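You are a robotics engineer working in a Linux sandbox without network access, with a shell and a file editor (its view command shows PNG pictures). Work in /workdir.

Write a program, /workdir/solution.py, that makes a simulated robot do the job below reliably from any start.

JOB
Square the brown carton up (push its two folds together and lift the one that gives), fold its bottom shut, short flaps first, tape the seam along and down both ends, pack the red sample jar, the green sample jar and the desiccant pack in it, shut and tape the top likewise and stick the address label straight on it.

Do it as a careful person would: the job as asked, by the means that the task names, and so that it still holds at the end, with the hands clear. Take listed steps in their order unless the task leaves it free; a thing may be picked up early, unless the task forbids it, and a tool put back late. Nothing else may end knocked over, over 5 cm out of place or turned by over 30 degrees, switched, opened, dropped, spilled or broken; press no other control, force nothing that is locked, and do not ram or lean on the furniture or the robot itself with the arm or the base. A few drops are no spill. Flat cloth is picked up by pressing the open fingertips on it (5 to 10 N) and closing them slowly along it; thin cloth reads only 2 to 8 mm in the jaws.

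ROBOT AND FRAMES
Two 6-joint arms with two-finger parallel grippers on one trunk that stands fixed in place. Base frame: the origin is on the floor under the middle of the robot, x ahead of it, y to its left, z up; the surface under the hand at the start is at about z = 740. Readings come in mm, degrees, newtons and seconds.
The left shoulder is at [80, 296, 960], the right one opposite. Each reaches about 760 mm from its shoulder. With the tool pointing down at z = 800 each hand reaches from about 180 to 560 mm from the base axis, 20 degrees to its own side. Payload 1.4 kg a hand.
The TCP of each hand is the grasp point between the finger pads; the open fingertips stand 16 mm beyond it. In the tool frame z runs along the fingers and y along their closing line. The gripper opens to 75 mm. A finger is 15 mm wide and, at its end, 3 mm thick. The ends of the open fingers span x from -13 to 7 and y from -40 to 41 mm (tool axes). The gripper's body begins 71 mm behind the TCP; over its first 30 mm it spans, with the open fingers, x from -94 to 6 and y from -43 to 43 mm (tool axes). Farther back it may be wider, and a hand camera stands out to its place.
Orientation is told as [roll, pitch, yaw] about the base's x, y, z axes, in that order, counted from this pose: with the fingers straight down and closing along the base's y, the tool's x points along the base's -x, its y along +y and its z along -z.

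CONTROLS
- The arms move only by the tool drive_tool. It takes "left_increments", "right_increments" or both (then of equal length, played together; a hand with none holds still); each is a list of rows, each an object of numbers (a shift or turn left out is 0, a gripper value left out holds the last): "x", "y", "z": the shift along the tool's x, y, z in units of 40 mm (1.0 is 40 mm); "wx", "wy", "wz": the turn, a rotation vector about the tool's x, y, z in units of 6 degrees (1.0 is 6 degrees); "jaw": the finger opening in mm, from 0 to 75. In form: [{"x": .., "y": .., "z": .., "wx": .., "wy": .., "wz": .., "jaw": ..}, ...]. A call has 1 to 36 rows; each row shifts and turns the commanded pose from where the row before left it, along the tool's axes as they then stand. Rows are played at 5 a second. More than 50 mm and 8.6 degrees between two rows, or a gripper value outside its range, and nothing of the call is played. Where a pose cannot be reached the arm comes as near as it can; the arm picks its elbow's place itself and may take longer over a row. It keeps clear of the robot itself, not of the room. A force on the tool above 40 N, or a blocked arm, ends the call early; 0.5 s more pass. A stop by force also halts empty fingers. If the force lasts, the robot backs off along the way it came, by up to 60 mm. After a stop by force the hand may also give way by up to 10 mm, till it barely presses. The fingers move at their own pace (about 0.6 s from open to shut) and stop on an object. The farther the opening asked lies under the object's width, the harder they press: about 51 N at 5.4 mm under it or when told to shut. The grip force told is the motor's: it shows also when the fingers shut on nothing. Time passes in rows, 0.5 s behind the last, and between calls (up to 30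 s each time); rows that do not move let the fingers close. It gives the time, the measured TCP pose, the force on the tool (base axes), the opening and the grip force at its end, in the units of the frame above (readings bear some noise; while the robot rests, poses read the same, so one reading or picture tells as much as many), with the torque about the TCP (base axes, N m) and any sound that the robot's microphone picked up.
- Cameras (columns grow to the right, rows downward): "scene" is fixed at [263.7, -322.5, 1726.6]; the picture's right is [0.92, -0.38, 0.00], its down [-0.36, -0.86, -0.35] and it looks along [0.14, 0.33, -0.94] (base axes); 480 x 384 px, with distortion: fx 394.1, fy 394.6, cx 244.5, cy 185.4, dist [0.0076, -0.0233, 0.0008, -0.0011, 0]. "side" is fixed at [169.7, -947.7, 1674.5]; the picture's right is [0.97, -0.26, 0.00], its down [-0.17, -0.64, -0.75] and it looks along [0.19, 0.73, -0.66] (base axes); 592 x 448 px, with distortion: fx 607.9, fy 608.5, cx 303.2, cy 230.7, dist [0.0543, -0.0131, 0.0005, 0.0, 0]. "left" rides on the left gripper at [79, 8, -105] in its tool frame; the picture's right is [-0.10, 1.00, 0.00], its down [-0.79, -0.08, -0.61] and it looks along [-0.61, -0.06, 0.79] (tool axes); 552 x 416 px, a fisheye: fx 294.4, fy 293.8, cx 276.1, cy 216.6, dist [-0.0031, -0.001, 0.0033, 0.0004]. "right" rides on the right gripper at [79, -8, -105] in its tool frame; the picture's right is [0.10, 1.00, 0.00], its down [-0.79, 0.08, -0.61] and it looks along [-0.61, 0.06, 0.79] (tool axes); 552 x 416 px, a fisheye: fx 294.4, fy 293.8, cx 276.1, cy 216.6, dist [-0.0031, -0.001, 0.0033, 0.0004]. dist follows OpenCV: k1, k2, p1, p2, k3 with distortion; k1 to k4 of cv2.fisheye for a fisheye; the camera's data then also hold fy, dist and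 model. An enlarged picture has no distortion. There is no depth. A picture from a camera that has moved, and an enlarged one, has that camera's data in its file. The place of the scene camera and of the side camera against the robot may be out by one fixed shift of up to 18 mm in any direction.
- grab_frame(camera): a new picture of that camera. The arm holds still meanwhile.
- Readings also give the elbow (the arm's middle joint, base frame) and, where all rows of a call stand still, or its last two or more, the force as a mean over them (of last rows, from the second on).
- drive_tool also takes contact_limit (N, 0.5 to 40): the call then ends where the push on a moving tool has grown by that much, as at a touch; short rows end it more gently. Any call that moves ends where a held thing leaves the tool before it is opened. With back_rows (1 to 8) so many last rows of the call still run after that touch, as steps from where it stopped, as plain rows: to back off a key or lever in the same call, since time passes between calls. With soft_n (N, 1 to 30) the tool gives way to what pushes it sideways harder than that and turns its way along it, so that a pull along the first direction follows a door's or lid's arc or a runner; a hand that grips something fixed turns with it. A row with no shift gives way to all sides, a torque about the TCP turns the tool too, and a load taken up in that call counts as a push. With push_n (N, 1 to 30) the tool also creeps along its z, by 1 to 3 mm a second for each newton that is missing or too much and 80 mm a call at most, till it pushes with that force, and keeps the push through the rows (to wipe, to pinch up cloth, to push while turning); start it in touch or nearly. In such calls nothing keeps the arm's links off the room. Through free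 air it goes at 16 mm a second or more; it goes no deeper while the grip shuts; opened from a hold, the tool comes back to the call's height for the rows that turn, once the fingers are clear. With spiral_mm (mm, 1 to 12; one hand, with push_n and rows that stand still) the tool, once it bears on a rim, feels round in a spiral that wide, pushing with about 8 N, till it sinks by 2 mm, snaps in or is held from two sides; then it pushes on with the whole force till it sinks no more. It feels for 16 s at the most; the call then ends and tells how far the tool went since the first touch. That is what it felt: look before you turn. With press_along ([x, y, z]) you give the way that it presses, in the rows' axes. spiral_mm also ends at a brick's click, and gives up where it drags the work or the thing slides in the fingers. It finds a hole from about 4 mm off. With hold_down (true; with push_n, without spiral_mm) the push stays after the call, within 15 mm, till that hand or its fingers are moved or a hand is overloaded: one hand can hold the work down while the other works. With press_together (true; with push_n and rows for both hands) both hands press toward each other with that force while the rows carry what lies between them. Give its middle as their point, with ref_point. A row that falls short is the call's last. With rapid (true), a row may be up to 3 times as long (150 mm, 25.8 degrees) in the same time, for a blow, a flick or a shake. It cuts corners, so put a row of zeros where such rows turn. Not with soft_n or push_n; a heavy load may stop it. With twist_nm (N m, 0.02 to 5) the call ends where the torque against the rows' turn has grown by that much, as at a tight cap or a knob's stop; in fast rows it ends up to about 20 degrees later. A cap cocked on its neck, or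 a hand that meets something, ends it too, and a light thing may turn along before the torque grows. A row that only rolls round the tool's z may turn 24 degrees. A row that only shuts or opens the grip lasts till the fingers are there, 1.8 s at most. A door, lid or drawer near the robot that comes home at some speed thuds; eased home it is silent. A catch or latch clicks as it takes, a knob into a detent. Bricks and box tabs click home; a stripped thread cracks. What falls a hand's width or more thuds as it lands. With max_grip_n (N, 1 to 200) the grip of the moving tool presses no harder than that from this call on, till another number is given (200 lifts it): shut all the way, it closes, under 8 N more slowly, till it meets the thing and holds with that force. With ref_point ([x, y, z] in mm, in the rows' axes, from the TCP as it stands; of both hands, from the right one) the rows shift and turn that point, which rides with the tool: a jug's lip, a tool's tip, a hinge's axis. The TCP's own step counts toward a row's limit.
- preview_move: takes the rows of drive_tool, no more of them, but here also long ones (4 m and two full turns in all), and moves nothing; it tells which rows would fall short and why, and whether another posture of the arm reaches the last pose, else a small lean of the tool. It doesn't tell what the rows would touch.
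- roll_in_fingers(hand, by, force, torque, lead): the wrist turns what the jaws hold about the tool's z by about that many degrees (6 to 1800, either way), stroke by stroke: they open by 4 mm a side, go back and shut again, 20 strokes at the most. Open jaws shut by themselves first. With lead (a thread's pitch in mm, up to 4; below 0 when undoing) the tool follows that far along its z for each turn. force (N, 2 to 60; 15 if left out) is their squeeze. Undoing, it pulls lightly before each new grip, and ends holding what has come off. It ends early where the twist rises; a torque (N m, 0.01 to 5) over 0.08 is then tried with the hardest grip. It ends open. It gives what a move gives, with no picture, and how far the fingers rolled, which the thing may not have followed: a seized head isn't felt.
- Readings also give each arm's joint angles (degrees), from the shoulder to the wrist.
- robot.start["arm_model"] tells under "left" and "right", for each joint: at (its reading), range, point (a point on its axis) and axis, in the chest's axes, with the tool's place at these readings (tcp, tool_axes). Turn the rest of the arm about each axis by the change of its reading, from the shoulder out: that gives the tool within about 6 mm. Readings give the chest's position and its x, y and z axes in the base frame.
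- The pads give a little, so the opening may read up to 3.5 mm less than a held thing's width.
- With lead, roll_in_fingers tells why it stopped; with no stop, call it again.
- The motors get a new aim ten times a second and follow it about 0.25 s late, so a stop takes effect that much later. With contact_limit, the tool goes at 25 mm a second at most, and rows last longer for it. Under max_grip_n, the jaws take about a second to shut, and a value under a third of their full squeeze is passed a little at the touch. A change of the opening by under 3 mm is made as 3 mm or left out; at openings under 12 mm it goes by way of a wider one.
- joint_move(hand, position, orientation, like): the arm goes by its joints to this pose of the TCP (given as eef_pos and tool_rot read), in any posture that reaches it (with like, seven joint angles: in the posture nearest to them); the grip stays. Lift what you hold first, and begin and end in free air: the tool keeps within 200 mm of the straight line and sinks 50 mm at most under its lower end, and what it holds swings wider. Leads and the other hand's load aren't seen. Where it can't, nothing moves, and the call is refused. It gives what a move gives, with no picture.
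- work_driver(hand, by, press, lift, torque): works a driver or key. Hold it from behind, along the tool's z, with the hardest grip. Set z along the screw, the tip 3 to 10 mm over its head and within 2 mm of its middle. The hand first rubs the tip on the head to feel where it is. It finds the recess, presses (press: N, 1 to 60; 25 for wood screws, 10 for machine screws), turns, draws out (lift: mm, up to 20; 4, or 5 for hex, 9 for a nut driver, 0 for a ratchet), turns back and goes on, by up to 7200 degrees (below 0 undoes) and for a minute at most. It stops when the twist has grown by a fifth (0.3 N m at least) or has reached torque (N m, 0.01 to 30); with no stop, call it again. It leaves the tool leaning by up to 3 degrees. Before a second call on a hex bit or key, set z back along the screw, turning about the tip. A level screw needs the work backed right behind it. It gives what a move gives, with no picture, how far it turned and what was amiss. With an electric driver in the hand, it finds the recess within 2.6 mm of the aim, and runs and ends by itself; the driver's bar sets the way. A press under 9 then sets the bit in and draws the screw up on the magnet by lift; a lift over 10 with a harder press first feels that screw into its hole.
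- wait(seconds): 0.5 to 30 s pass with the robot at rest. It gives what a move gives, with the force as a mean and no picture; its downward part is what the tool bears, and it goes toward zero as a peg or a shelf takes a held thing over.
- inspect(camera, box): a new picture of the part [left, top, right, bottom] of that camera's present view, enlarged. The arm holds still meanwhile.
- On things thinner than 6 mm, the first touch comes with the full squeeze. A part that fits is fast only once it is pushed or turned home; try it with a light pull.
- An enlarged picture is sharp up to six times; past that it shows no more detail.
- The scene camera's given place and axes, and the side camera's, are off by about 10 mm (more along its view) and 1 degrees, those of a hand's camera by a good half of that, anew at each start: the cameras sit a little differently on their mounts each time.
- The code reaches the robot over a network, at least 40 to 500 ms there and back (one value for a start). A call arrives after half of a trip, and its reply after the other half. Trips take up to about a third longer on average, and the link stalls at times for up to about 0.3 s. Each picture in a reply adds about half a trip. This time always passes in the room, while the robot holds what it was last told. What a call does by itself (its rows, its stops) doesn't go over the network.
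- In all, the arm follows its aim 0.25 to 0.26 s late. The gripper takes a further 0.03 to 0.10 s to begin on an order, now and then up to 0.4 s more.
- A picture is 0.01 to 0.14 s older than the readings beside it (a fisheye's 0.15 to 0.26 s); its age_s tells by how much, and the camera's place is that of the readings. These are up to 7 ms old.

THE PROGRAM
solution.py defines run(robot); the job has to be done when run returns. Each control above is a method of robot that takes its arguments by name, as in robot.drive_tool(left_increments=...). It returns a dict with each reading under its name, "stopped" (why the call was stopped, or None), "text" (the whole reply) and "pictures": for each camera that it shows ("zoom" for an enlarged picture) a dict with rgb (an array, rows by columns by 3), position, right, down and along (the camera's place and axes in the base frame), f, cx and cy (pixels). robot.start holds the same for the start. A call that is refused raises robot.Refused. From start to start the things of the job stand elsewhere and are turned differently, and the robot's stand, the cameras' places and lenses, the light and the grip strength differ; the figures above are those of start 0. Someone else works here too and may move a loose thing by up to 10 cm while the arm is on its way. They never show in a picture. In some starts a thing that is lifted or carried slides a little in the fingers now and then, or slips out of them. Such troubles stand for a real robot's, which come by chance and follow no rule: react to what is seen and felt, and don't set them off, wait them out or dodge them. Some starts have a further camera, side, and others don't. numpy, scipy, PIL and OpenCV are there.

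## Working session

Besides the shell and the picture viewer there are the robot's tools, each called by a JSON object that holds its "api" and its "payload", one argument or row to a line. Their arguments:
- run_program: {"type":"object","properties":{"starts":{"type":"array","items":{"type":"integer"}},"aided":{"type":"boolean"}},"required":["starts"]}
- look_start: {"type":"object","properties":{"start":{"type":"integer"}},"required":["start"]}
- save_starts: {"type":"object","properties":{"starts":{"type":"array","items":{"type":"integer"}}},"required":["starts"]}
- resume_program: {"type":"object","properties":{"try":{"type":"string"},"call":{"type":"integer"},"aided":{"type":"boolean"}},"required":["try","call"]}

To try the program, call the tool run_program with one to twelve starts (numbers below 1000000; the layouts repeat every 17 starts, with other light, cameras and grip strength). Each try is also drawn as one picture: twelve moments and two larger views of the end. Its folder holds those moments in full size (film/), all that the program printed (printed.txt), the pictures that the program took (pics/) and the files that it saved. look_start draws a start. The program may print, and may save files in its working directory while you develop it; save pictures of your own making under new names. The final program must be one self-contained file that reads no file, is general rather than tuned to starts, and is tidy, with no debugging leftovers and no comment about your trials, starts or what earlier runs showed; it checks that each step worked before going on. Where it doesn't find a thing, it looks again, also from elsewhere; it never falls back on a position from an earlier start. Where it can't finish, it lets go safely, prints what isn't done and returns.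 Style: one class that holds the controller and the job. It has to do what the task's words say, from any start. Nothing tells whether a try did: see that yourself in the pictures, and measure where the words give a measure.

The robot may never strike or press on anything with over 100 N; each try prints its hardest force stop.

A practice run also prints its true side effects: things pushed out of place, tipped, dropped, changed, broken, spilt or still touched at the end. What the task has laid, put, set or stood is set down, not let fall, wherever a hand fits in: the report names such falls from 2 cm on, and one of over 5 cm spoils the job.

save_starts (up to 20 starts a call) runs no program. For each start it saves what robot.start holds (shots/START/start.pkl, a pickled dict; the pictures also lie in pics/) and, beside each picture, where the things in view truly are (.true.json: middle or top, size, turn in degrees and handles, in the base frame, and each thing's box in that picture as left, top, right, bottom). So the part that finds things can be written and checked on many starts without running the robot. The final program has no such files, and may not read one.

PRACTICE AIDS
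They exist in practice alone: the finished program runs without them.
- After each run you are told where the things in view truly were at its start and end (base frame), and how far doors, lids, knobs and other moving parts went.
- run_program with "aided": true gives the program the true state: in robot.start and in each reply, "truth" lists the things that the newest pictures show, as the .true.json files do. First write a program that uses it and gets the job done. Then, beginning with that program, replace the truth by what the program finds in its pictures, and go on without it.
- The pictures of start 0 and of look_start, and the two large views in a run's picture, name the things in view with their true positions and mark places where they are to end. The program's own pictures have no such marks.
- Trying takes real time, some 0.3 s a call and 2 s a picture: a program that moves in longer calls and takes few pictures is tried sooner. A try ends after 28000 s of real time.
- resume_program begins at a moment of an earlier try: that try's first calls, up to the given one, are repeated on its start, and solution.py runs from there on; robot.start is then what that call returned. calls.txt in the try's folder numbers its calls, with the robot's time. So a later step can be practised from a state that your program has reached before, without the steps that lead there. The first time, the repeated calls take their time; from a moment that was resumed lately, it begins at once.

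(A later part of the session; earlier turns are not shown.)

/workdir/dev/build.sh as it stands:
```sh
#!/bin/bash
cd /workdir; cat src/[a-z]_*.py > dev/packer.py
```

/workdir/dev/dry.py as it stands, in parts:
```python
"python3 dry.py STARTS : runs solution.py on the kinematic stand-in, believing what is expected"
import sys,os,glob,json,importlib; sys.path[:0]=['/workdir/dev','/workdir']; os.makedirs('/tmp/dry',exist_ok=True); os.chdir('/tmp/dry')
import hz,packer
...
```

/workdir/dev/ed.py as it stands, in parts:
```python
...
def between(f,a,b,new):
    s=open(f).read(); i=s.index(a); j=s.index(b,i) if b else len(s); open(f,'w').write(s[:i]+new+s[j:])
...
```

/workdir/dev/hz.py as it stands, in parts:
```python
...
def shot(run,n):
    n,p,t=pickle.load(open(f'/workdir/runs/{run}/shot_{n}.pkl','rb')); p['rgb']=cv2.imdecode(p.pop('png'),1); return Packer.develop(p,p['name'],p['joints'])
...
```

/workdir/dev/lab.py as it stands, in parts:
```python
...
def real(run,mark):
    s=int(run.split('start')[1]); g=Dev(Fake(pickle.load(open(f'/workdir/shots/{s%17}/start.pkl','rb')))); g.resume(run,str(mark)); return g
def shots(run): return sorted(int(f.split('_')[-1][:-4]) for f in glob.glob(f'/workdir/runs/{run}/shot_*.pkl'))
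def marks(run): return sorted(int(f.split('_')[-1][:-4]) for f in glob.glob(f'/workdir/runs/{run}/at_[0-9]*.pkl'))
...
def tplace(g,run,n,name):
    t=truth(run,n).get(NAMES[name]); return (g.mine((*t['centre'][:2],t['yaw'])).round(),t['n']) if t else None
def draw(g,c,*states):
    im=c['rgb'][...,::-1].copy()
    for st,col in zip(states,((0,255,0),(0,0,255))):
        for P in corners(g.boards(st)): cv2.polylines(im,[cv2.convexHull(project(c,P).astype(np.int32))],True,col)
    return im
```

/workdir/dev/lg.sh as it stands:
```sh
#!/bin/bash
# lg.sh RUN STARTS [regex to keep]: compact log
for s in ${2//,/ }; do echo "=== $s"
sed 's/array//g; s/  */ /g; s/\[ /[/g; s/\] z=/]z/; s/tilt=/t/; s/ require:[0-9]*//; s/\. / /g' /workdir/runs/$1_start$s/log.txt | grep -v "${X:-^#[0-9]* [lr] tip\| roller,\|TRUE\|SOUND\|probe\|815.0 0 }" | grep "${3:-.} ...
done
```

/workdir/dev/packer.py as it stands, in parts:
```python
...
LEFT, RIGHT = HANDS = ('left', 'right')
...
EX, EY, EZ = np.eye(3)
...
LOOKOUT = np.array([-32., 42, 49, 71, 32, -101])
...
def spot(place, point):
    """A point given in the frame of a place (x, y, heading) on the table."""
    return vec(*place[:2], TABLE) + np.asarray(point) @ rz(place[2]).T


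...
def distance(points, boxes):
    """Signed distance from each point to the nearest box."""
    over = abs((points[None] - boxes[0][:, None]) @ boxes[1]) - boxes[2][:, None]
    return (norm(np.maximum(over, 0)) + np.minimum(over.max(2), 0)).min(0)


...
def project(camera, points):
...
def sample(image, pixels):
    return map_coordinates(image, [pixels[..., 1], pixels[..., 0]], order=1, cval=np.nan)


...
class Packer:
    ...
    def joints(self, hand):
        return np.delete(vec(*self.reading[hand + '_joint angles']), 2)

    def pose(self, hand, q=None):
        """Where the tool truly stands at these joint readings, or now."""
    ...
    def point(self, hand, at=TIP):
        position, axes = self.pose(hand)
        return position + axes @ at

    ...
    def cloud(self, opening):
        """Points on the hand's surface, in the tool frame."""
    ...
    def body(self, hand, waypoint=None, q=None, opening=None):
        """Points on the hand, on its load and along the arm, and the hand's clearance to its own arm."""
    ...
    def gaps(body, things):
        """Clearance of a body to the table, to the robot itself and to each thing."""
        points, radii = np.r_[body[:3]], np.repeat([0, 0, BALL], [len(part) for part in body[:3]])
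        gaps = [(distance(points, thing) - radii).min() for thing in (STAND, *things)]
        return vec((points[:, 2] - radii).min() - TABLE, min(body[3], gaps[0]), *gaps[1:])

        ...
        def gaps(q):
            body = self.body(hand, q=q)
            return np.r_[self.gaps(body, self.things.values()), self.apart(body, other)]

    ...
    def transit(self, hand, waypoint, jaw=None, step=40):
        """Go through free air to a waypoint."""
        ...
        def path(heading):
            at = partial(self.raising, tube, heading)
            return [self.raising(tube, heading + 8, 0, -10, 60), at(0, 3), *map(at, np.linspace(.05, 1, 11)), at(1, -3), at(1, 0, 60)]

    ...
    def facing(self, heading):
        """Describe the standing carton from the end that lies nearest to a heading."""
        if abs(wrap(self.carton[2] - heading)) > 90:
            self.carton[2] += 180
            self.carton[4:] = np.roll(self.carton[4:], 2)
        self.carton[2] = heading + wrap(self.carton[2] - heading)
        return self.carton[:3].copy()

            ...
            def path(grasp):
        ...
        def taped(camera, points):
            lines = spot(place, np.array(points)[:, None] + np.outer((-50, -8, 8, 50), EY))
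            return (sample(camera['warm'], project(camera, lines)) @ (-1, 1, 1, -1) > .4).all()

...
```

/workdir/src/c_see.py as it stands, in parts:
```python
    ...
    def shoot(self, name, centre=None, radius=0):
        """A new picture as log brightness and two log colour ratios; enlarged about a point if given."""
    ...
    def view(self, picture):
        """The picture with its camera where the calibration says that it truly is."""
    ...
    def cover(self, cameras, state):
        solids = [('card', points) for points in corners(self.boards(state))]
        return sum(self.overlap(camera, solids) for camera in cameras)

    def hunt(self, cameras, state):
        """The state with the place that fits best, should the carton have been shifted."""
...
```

View /tmp/m.png

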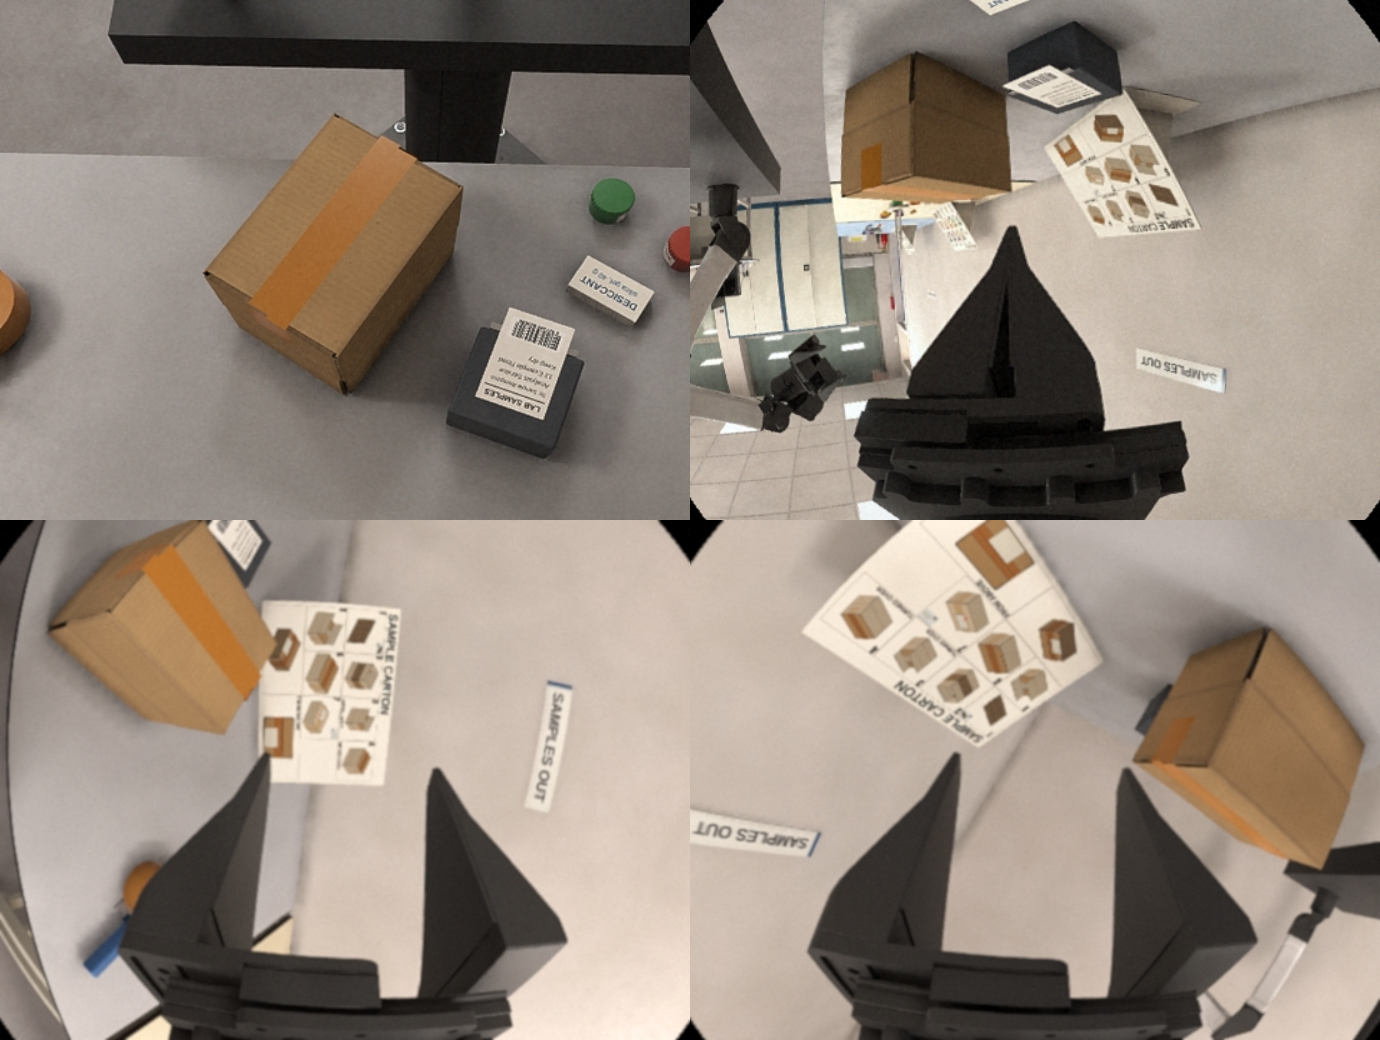

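```bash
cd /workdir; cat > /tmp/p6.py <<'X'
import sys; sys.path.insert(0,"/workdir/dev"); from lab import *
for run in sorted(os.path.basename(r) for r in glob.glob('/workdir/runs/10[14]_start*')):
    L=[int(l.split()[0][1:]) for l in open(f'/workdir/runs/{run}/log.txt') if '-> inspect_tape' in l]
    S=shots(run)
    for n in (L[:2] if '80' not in run else L[:1]+L[5:6]):
        g=real(run,n); ns=[n-2,n-1,n,min(k for k in S if k>n)]; cams=[g.view(hz.shot(run,k)) for k in ns]
        place,top=g.facing(TAPING),HINGE[g.stance]+CARD
        def con(c,pts,off=0):
            lines=spot(place,np.array(pts)[:,None]+np.outer((-50,-8,8,50) if not off else (-62,-54,-42,-34),EY)); px=project(c,lines)
            r,gr,b=np.log(cv2.GaussianBlur(c['rgb'].astype(np.float32),(0,0),.7)+4).transpose(2,0,1)
            return np.array([sample(im,px)@(-1,1,1,-1)*50 for im in (c['warm'],r-gr)])
        far,near=([(x,0,top-z) for z in (14,23,32,41)] for x in (118.4,-118.4)); T=[(x,0,top) for x in np.linspace(-108,108,19)]
        f=lambda a:'%3.0f/%3.0f'%tuple(a.min(1))
        low=[(118.4,0,top-z) for z in (75,82,90)]
        print(run[2:].replace('_start','_'),n,'far',f(con(cams[3],far)),'near',f(con(cams[1],near)),f(con(cams[2],near)),'top',f(con(cams[0],T)),f(con(cams[2],T)),f(np.fmax(con(cams[0],T),con(cams[2],T))),'none',*[int(np.nanmax(abs(a[0]))) for a in (con(cams[3],low),con(cams[1],np.array(low)*(-1,1,1)),con(cams[0],T[::2],1) if g.labelled is None else 0)])
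X
python3 /tmp/p6.py
```

```text
1_53 260 far  33/ 15 near  86/ 22  35/ 15 top  71/ 21  62/ 19  71/ 21 none 3 1 1
1_60 255 far  32/ 15 near  93/ 23  27/ 14 top  70/ 21  63/ 20  70/ 21 none 1 3 0
1_60 502 far  34/ 16 near  62/ 20  15/ 11 top  70/ 21  65/ 20  70/ 21 none 42 59 0
1_63 321 far  35/ 14 near  89/ 23  22/ 13 top  51/ 19  63/ 19  65/ 20 none 2 0 1
1_63 558 far  36/ 15 near  62/ 21   9/  8 top  55/ 19  65/ 20  65/ 20 none 44 51 0
1_65 243 far  41/ 16 near  94/ 23 nan/nan top  75/ 21  66/ 20  75/ 21 none 1 1 1
1_65 479 far  39/ 17 near  63/ 20  14/ 10 top  77/ 22  68/ 20  77/ 22 none 45 61 0
1_66 244 far  32/ 14 near  86/ 23  25/ 11 top  36/ 15  62/ 20  63/ 20 none 2 2 1
1_66 493 far  38/ 15 near  62/ 20  17/ 12 top  40/ 17  65/ 20  65/ 20 none 46 54 1
1_67 265 far  35/ 15 near  91/ 22  24/ 14 top  62/ 20  67/ 20  67/ 21 none 1 0 1
1_67 485 far  35/ 16 near  72/ 21  10/  9 top  61/ 20  68/ 20  68/ 21 none 42 61 1
1_68 234 far  38/ 16 near  89/ 23  20/ 12 top  70/ 21  64/ 20  70/ 21 none 0 0 1
1_68 488 far  32/ 16 near  64/ 20  12/  9 top  69/ 21  57/ 20  69/ 21 none 42 56 0
1_69 260 far  42/ 16 near  96/ 23  20/ 12 top  42/ 16  69/ 21  69/ 21 none 1 0 2
1_69 497 far  40/ 17 near  65/ 21  11/ 10 top  41/ 16  70/ 21  70/ 21 none 45 53 2
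1_70 275 far  32/ 13 near  93/ 23  26/ 12 top  61/ 18  64/ 20  64/ 20 none 1 2 1
1_70 553 far  29/ 14 near  67/ 21  20/ 13 top  59/ 20  67/ 20  67/ 20 none 29 70 1
1_71 287 far  41/ 16 near  95/ 22  23/ 13 top  51/ 19  66/ 20  66/ 20 none 1 1 1
1_71 524 far  33/ 16 near  68/ 21  14/ 10 top  51/ 19  66/ 20  66/ 20 none 39 60 1
1_72 262 far  35/ 15 near  89/ 23  19/ 12 top  35/ 16  66/ 20  66/ 20 none 2 0 0
1_72 480 far  33/ 15 near  63/ 20   7/  8 top  38/ 16  67/ 20  67/ 20 none 39 56 2
1_73 251 far  35/ 14 near  91/ 23  24/ 13 top  54/ 18  65/ 21  65/ 21 none 1 2 0
1_73 470 far  34/ 15 near  66/ 21  13/  9 top  54/ 19  34/ 16  56/ 19 none 43 53 0
4_53 251 far  34/ 15 near  88/ 22  37/ 16 top  71/ 21  61/ 19  71/ 21 none 1 1 1
4_53 473 far  25/ 15 near  62/ 20  21/ 12 top  70/ 21  63/ 19  70/ 21 none 27 63 1
4_65 233 far  40/ 15 near 101/ 23 nan/nan top  75/ 21  67/ 20  75/ 21 none 1 1 1
4_65 452 far  41/ 17 near  66/ 20   9/  9 top  77/ 21  68/ 20  77/ 22 none 49 69 0
4_70 251 far  29/ 14 near  95/ 23  28/ 15 top  60/ 20  65/ 19  65/ 21 none 1 2 1
4_70 514 far  25/ 14 near  68/ 21  16/ 12 top  60/ 19  65/ 19  65/ 19 none 33 68 0
4_74 309 far  40/ 16 near  89/ 24  31/ 15 top  72/ 21  65/ 20  73/ 21 none 0 0 0
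4_74 568 far  41/ 17 near  67/ 22  15/ 11 top  72/ 21  66/ 20  72/ 21 none 53 54 1
4_76 236 far  36/ 15 near  87/ 20  27/ 14 top  74/ 21  63/ 21  74/ 21 none 1 2 0
4_76 456 far  32/ 15 near  62/ 20  17/ 11 top  75/ 21  70/ 21  75/ 21 none 42 53 0
4_78 241 far  27/ 13 near  91/ 23  22/ 13 top  -4/ -2  -3/ -1  -3/ -1 none 1 2 1
4_78 293 far  25/ 12 near  88/ 23  29/ 15 top  63/ 19  65/ 20  65/ 20 none 0 0 3
4_79 250 far  43/ 17 near  88/ 23  18/ 10 top  69/ 21  61/ 20  69/ 21 none 7 1 1
4_79 506 far  38/ 15 near  66/ 20   5/  8 top  72/ 20  61/ 20  72/ 21 none 44 59 1
4_80 315 far  32/ 15 near  86/ 23  25/ 13 top  11/  7  61/ 20  62/ 20 none 2 1 1
4_80 561 far  17/ 11 near  88/ 22  43/ 17 top  17/ 10  11/  5  61/ 20 none 1 1 1
4_81 284 far  40/ 16 near  88/ 23  21/ 12 top  72/ 21  64/ 20  72/ 21 none 0 0 0
4_81 542 far  40/ 17 near  66/ 21   8/  7 top  73/ 21  65/ 21  73/ 21 none 46 59 0
4_83 238 far  35/ 15 near  92/ 23  26/ 13 top  60/ 19  65/ 20  66/ 20 none 0 0 1
4_83 463 far  36/ 16 near  67/ 21  13/ 10 top  60/ 20  66/ 20  67/ 20 none 46 53 0
4_84 260 far  33/ 15 near  88/ 23  30/ 14 top  69/ 20  66/ 20  69/ 20 none 0 2 1
4_84 481 far  34/ 15 near  64/ 19  10/  9 top  69/ 20  66/ 20  69/ 21 none 42 59 0
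```

```bash
cd /workdir; cat > /tmp/e2.py <<'X'
import sys,re; sys.path.insert(0,'/workdir/dev'); from ed import *
between(E,"        def taped(camera, points):","            self.taped.add(self.stance)","""        def taped(points, *cameras):
            lines = spot(place, np.array(points)[:, None] + np.outer((-50, -8, 8, 50), EY))
            contrasts = [sample(camera['warm'], project(camera, lines)) @ (-1, 1, 1, -1) for camera in cameras]
            return (np.fmax.reduce(contrasts) > .22).all()

        self.transit(RIGHT, (*self.pose(RIGHT, LOOKOUT), np.zeros(6)))
        (scene, left, right), lookout = self.cameras, self.view(self.shoot(RIGHT))
        far, near = ([(x, 0, top - z) for z in (14, 23, 32, 41)] for x in (118.4, -118.4))
        seam = [(x, 0, top) for x in np.linspace(-108, 108, 19)]
        if taped(far, lookout) and taped(near, left) and taped(seam, scene, right):
""")
X
python3 /tmp/e2.py; bash dev/build.sh; W=170 X=zzzz bash dev/lg.sh 104 74 'seen\|snap\|TROUBLE\|-> ' | sed -n 10,28p; W=170 X=zzzz bash dev/lg.sh 104 75 'seen\|snap\|TROUBLE\|-> ' | sed -n 10,60p
```

```text
#184 seen [459 -137 146 92 40 32 41 90] | bbf=38 fbf=38 lbf=88 rbf=88 [456.4 -138.1 -34.5]z871 t90? >press_long
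#195 seen [453 -135 -33 91 52 93 52 4] | bbf=50 fbf=49 lbf=88 rbf=88 rw=89 [450.3 -136.6 -33.5]z871 t90 >tape
#210 TROUBLE the carton has been moved tape:1495 approach:554 glance:848
#211 snap bbf=50 fbf=49 lbf=88 rbf=88 rw=89 [450.3 -136.6 -33.5]z871 t90
#221 seen [453 -136 -33 91 52 93 53 5] | bbf=50 fbf=49 lbf=88 rbf=88 [450.3 -136.6 -33.5]z871 t90? >tape
#225 TROUBLE the carton has been moved tape:1495 approach:554 glance:848
#226 snap bbf=50 fbf=49 lbf=88 rbf=88 rw=89 [450.3 -136.6 -33.5]z871 t90
#236 seen [453 -136 -33 91 52 93 52 5] | bbf=50 fbf=49 lbf=88 rbf=88 [450.3 -136.6 -33.5]z871 t90? >tape
#240 TROUBLE the carton has been moved tape:1495 approach:554 glance:848
#241 snap bbf=50 fbf=49 lbf=88 rbf=88 rw=89 [450.3 -136.6 -33.5]z871 t90
#251 seen [453 -136 -33 91 52 93 52 5] | bbf=50 fbf=49 lbf=88 rbf=88 [450.3 -136.6 -33.5]z871 t90? >tape
#255 TROUBLE the carton has been moved tape:1495 approach:554 glance:848
#256 snap bbf=50 fbf=49 lbf=88 rbf=88 rw=89 [450.3 -136.6 -33.5]z871 t90
#266 seen [453 -136 -33 91 52 93 52 5] | bbf=50 fbf=49 lbf=88 rbf=88 [450.3 -136.6 -33.5]z871 t90? >tape
#296 SOUND heard: snap
#309 seen [457 -136 -32 93 90 90 90 90] | bbf=90 fbf=90 lbf=90 rbf=90 [453.8 -137.1 -32.5]z871 t90? >inspect_tape
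#315 seen [457 -136 -32 93 90 90 90 90] | bbf=90 fbf=90 lbf=90 rbf=90 [453.8 -137.1 -32.5]z871 t90? >roll_quarter
#329 seen [540 -149 -35 95 90 90 90 90] | lbf=90 [539.4 -148.8 54.5]z858 t88? >roll_quarter
#343 seen [474 -133 -36 89 3 4 -1 -1] | rw=88 [469.8 -131.5 144.5]z792 t90? >pack
#196 seen [456 -151 145 92 38 80 40 90] | bbf=38 fbf=39 lbf=88 rbf=88 [453.6 -151.7 -35.2]z871 t90? >press_long
#207 seen [450 -149 -34 91 51 49 51 46] | bbf=50 fbf=49 lbf=88 rbf=88 [448.6 -149.3 -33.2]z871 t90? >tape
#228 TROUBLE the carton has been moved tape:1495 approach:554 glance:848
#229 snap bbf=50 fbf=49 lbf=88 rbf=88 rw=89 [436.4 -175.9 -23.2]z871 t90
#239 seen [438 -176 -24 91 50 47 51 47] | bbf=50 fbf=49 lbf=88 rbf=88 rw=89 [436.4 -175.9 -23.2]z871 t90 >tape
#246 TROUBLE the carton has been moved tape:1475 bring:1288 approach:554 glance:848
#247 snap bbf=49 fbf=49 lbf=88 rbf=88 rw=89 [433.2 -199 -16.2]z871 t90
#256 seen [435 -198 -16 91 50 47 50 80] | bbf=49 fbf=49 lbf=88 rbf=88 rw=89 [433.2 -199 -16.2]z871 t90 >tape
#272 TROUBLE a move fell short tape:1475 bring:1269 make_room:1110 put_aside:1737 carry:1637 set_down:1642 move:391 play:365 drive:349
#273 snap bbf=49 fbf=49 lbf=88 rbf=88 [433.2 -199 -16.2]z871 t90?
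#286 seen [435 -198 -16 91 50 46 50 80] | bbf=49 fbf=49 lbf=88 rbf=88 [433.2 -199 -16.2]z871 t90? >tape
#302 TROUBLE a move fell short tape:1475 bring:1269 make_room:1110 put_aside:1737 carry:1637 set_down:1642 move:391 play:365 drive:349
#303 snap bbf=49 fbf=49 lbf=88 rbf=88 [433.2 -199.5 -16.2]z871 t90?
#316 seen [434 -198 -16 91 50 45 50 80] | bbf=49 fbf=49 lbf=88 rbf=88 [433.2 -199.5 -16.2]z871 t90? >tape
#321 TROUBLE the pack has been moved tape:1475 bring:1269 make_room:1110 put_aside:1737 carry:1630 confirm:1606
#322 snap bbf=49 fbf=49 lbf=88 rbf=88 [433.2 -199.5 -16.2]z871 t90?
#331 seen [435 -198 -16 91 50 47 50 80] | bbf=49 fbf=49 lbf=88 rbf=88 rw=89 [433.2 -199.5 -16.2]z871 t90 >tape
#347 TROUBLE a move fell short tape:1475 bring:1269 make_room:1110 put_aside:1737 carry:1637 set_down:1642 move:391 play:365 drive:349
#348 snap bbf=49 fbf=49 lbf=88 rbf=88 [433.2 -199.5 -16.2]z871 t90?
#360 seen [434 -198 -16 91 50 46 50 80] | bbf=49 fbf=49 lbf=88 rbf=88 [433.2 -199.5 -16.2]z871 t90? >tape
#377 seen [439 -173 -33 91 50 46 45 82] | bbf=43 fbf=49 lbf=88 rbf=88 rw=88 [437.4 -172.4 -33.2]z871 t90
#388 seen [444 -166 -34 92 50 45 44 75] | bbf=42 fbf=49 lbf=88 rbf=88 rw=88 [441.8 -165.8 -33.2]z871 t90
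#399 seen [444 -166 -35 92 50 45 45 80] | bbf=43 fbf=49 lbf=88 rbf=88 rw=88 [441.8 -166.8 -35.2]z871 t90
#410 seen [444 -167 -35 92 49 90 43 80] | bbf=42 fbf=49 lbf=88 rbf=88 rw=88 [442.3 -167.8 -34.2]z871 t90
#410 TROUBLE the carton does not get to its station tape:1475 bring:1296
#411 snap bbf=42 fbf=49 lbf=88 rbf=88 rw=88 [442.3 -167.8 -34.2]z871 t90
```

```bash
cd /workdir; cat > /tmp/p7.py <<'X'
import sys; sys.path.insert(0,"/workdir/dev"); from lab import *
ims=[]
for run,n in (('104_start74',210),('104_start74',225),('104_start75',228),('104_start75',246)):
    m=max(k for k in marks(run) if k<n); g=real(run,m); g.facing(TAPING); t=real(run,f'trouble{n}'); c=g.view(hz.shot(run,n))
    found=g.hunt([c],g.carton); print(run,m,c['name'],g.carton,found[:3],t.carton[:3],g.cover([c],found)/g.cover([c],g.carton))
    ims.append(draw(g,c,g.carton,found))
cv2.imwrite('/tmp/m.png',np.vstack([np.hstack(ims[:2]),np.hstack(ims[2:])]))
X
python3 /tmp/p7.py
```

```text
104_start74 195 left [ 452.7 -135.3  -33.1   91.2   51.8   92.5   52.2    4. ] [ 477.7 -155.3  -33.1] [ 477.7 -155.3  -33.1] 1.122652726913785
104_start74 221 left [ 453.  -135.7  -33.1   91.2   52.2   92.5   52.7    5. ] [ 473.  -150.7  -33.1] [ 473.  -150.7  -33.1] 1.1111579193661607
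104_start75 207 left [ 450.4 -149.2  -33.8   90.9   51.2   49.4   50.8   45.6] [ 440.4 -174.2  -23.8] [ 440.4 -174.2  -23.8] 1.4680539827042396
104_start75 239 right [ 437.9 -175.7  -23.9   90.9   50.3   47.1   50.8   46.8] [ 387.9 -155.7  -39.9] [ 387.9 -155.7  -39.9] 1.1068661691395623
```

View /tmp/m.png

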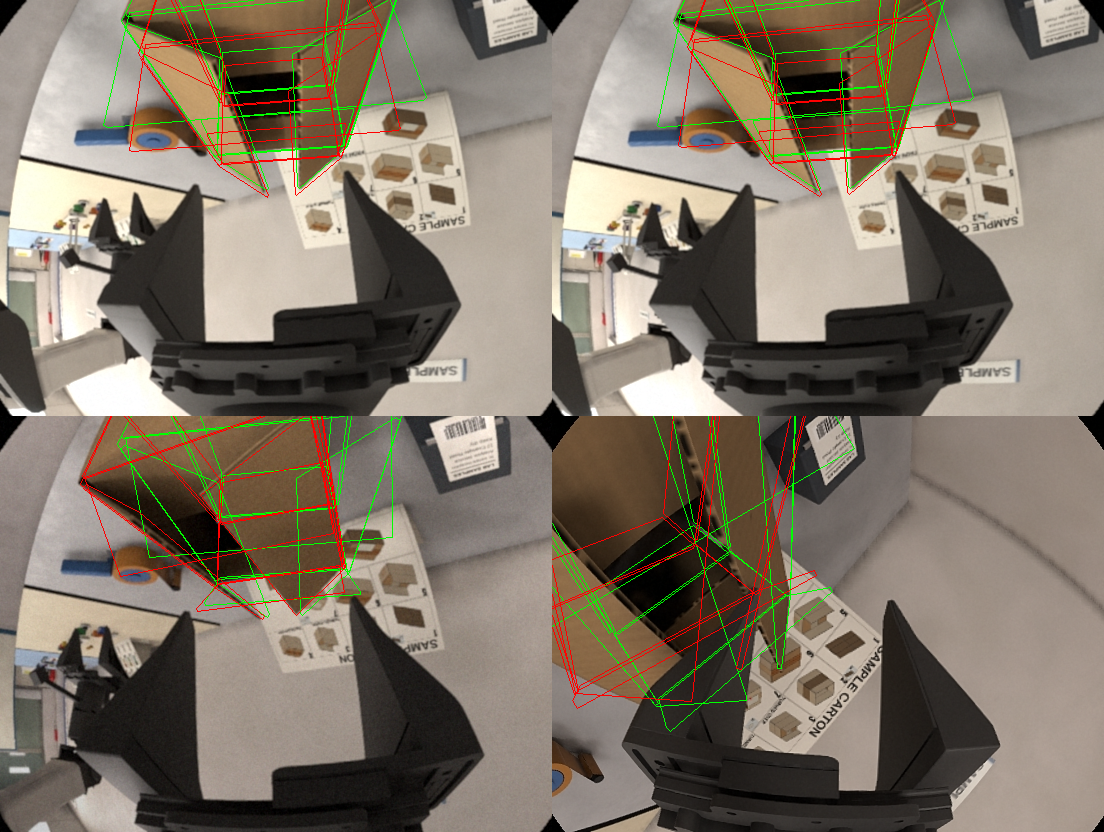

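```bash
cd /workdir; sed -n 258,275p runs/104_start75/calls.txt | cut -c1-200; cat > /tmp/p8.py <<'X'
import sys; sys.path.insert(0,"/workdir/dev"); from lab import *
run='104_start75'
for m in (196,239,256,286,331,360):
    g=real(run,m); print(m,{k:v.round() for k,v in g.place.items() if k in GOODS},[tplace(g,run,m,k)[0] for k in GOODS])
print(g.stations,g.near_edge)
for m in (272,302,347):
    t=real(run,f'trouble{m}'); print(t.held,t.joints(LEFT),t.point(LEFT),t.jaw,'own',t.body(LEFT)[3],t.gaps(t.body(LEFT),[]))
X
python3 /tmp/p8.py; grep -h "robot's body" runs/*/log.txt | sed 's/^#[0-9]* //' | cut -c1-150 | sort | uniq -c | sort -rn | head; grep -l "robot's body" runs/09[5-9]*/log.txt runs/10*/log.txt
```

```text
258 668.2 s grab_frame
259 670.6 s drive_tool
260 671.0 s grab_frame
261 673.2 s drive_tool
262 673.6 s grab_frame
263 678.0 s drive_tool
264 678.5 s grab_frame
265 684.0 s drive_tool
266 687.9 s drive_tool
267 688.4 s grab_frame
268 691.6 s drive_tool
269 693.7 s drive_tool
270 695.9 s drive_tool
271 701.5 s drive_tool
272 702.9 s drive_tool
273 703.3 s inspect
274 704.9 s drive_tool
275 709.5 s drive_tool
196 {'red': array([314., 180.,   0.]), 'green': array([414., 160.,   0.]), 'pack': array([452.,  39.,  96.])} [array([312., 179., -72.]), array([ 414.,  159., -112.]), array([456.,  44.,  81.])]
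239 {'red': array([314., 180.,   0.]), 'green': array([414., 160.,   0.]), 'pack': array([412., -29.,  80.])} [array([312., 179., -72.]), array([ 414.,  159., -112.]), array([420., -25.,  78.])]
256 {'red': array([314., 180.,   0.]), 'green': array([414., 160.,   0.]), 'pack': array([410., -63.,  79.])} [array([312., 179., -72.]), array([ 414.,  159., -112.]), array([405., -57.,  77.])]
286 {'red': array([314., 180.,   0.]), 'green': array([414., 160.,   0.]), 'pack': array([ 402.,  -48., -106.])} [array([312., 179., -72.]), array([ 414.,  159., -112.]), array([400., -55.,  79.])]
331 {'red': array([314., 180.,   0.]), 'green': array([414., 160.,   0.]), 'pack': array([395., -45.,  80.])} [array([312., 179., -72.]), array([ 414.,  159., -112.]), array([396., -49.,  82.])]
360 {'red': array([314., 180.,   0.]), 'green': array([414., 160.,   0.]), 'pack': array([392., -41., -98.])} [array([312., 179., -72.]), array([ 414.,  159., -112.]), array([390., -49.,  84.])]
{90: array([ 455., -230.,   90.]), -35: array([ 455., -150.,  -35.]), -40: array([ 540., -170.,  -40.])} 274.0
('left', 'pack', None) [ 60.7  31.7 101.9  44.4 126.7  89.6] [325.3  13.9 813.3] {'left': 0, 'right': 75.0} own 220.59541212271392 [65.  10.9]
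('left', 'pack', None) [ 60.5  31.9 102.   44.2 126.5  89.6] [325.7  14.8 811.4] {'left': 0, 'right': 75.0} own 220.76198825829482 [62.9 11.7]
('left', 'pack', None) [ 60.6  31.8 101.8  44.3 126.6  89.4] [325.9  13.7 812.9] {'left': 0, 'right': 75.0} own 220.8304371300851 [64.5 11.5]
      3 SHORT left hand out of reach, approached as far as the arm can: row 2 (row 2: the arm would meet the robot's body; short by 8.0 mm and 0.0 degrees)
      2 SHORT right hand out of reach, approached as far as the arm can: row 1 (row 1: the arm would meet the robot's body; short by 8.0 mm and 8.0 degrees)
      2 SHORT right hand out of reach, approached as far as the arm can: row 1 (row 1: the arm would meet the robot's body; short by 19.0 mm and 7.0 degrees)
      1 SHORT right hand out of reach, approached as far as the arm can: row 9 (row 9: the arm would meet the robot's body; short by 9.0 mm and 2.0 degrees)
      1 SHORT right hand out of reach, approached as far as the arm can: row 9 (row 9: the arm would meet the robot's body; short by 8.0 mm and 2.0 degrees)
      1 SHORT right hand out of reach, approached as far as the arm can: row 9 (row 9: the arm would meet the robot's body; short by 6.0 mm and 3.0 degrees)
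      1 SHORT right hand out of reach, approached as far as the arm can: row 8 (row 8: the arm would meet the robot's body; short by 6.0 mm and 0.0 degrees)
      1 SHORT right hand out of reach, approached as far as the arm can: row 7 (row 7: the arm would meet the robot's body; short by 3.0 mm and 0.0 degrees)
      1 SHORT right hand out of reach, approached as far as the arm can: row 7 (row 7: the arm would meet the robot's body; short by 10.0 mm and 8.0 degrees)
      1 SHORT right hand out of reach, approached as far as the arm can: row 6 (row 6: the arm would meet the robot's body; short by 6.0 mm and 7.0 degrees)
runs/104_start75/log.txt
```

```bash
cd /workdir; cat > /tmp/p8.py <<'X'
import sys; sys.path.insert(0,"/workdir/dev"); from lab import *
run='104_start75'
for m in (377,388,399,410):
    g=real(run,m); print(m,g.carton[:3],g.place['pack'].round(),tplace(g,run,m,'pack')[0])
t=real(run,'trouble272'); b=t.body(LEFT)
for nm,P,r in zip(('cloud','load','arm'),b[:3],(0,0,42)):
    if len(P): d=distance(P,STAND)-r; print(nm,d.argmin(),len(P),P[d.argmin()],d.min())
o=t.offset; t.offset={h:np.zeros(6) for h in HANDS}; t.base={h:(SHOULDER[h],np.eye(3)) for h in HANDS}; b=t.body(LEFT)
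for nm,P,r in zip(('cloud','load','arm'),b[:3],(0,0,42)):
    if len(P): d=distance(P,STAND)-r; print('nominal',nm,d.argmin(),len(P),P[d.argmin()],d.min())
print(o,t.pose(LEFT)[1],t.cloud(0)[distance(b[0],STAND).argmin()])
ims=[cv2.resize(hz.shot(run,k-2)['rgb'][...,::-1],(500,400)) for k in (207,239,256,360,377,410)]
cv2.imwrite('/tmp/m.png',np.vstack([np.hstack(ims[:3]),np.hstack(ims[3:])]))
X
python3 /tmp/p8.py
```

```text
377 [ 439.3 -172.5  -33.3] [349.   5.  44.] [356.  -2.  90.]
388 [ 443.9 -165.6  -33.6] [349.   5.  44.] [356.  -2.  90.]
399 [ 444.2 -166.4  -35.3] [349.   5.  44.] [356.  -2.  90.]
410 [ 444.1 -167.2  -35.1] [349.   5.  44.] [356.  -2.  90.]
cloud 175 182 [170.9 -49.  860.1] 10.947239604719012
load 4 8 [281.9  16.7 806. ] 121.86954425988563
arm 0 14 [ 69.8 282.5 960. ] 58.0
nominal cloud 175 182 [161.  -57.2 863.8] 3.9283769615696853
nominal load 4 8 [270.9   4.8 803.7] 110.91068440199683
nominal arm 0 14 [ 69.8 282.6 960. ] 58.0
{'left': array([0.1, 0. , 0.3, 2. , 2.2, 1.2]), 'right': array([ 1.2, -0.1,  0.3, -2.7,  0.2,  1.9])} [[-0.7 -0.5  0.5]
 [-0.4  0.9  0.3]
 [-0.6 -0.  -0.8]] [  95.   22. -125.]
```

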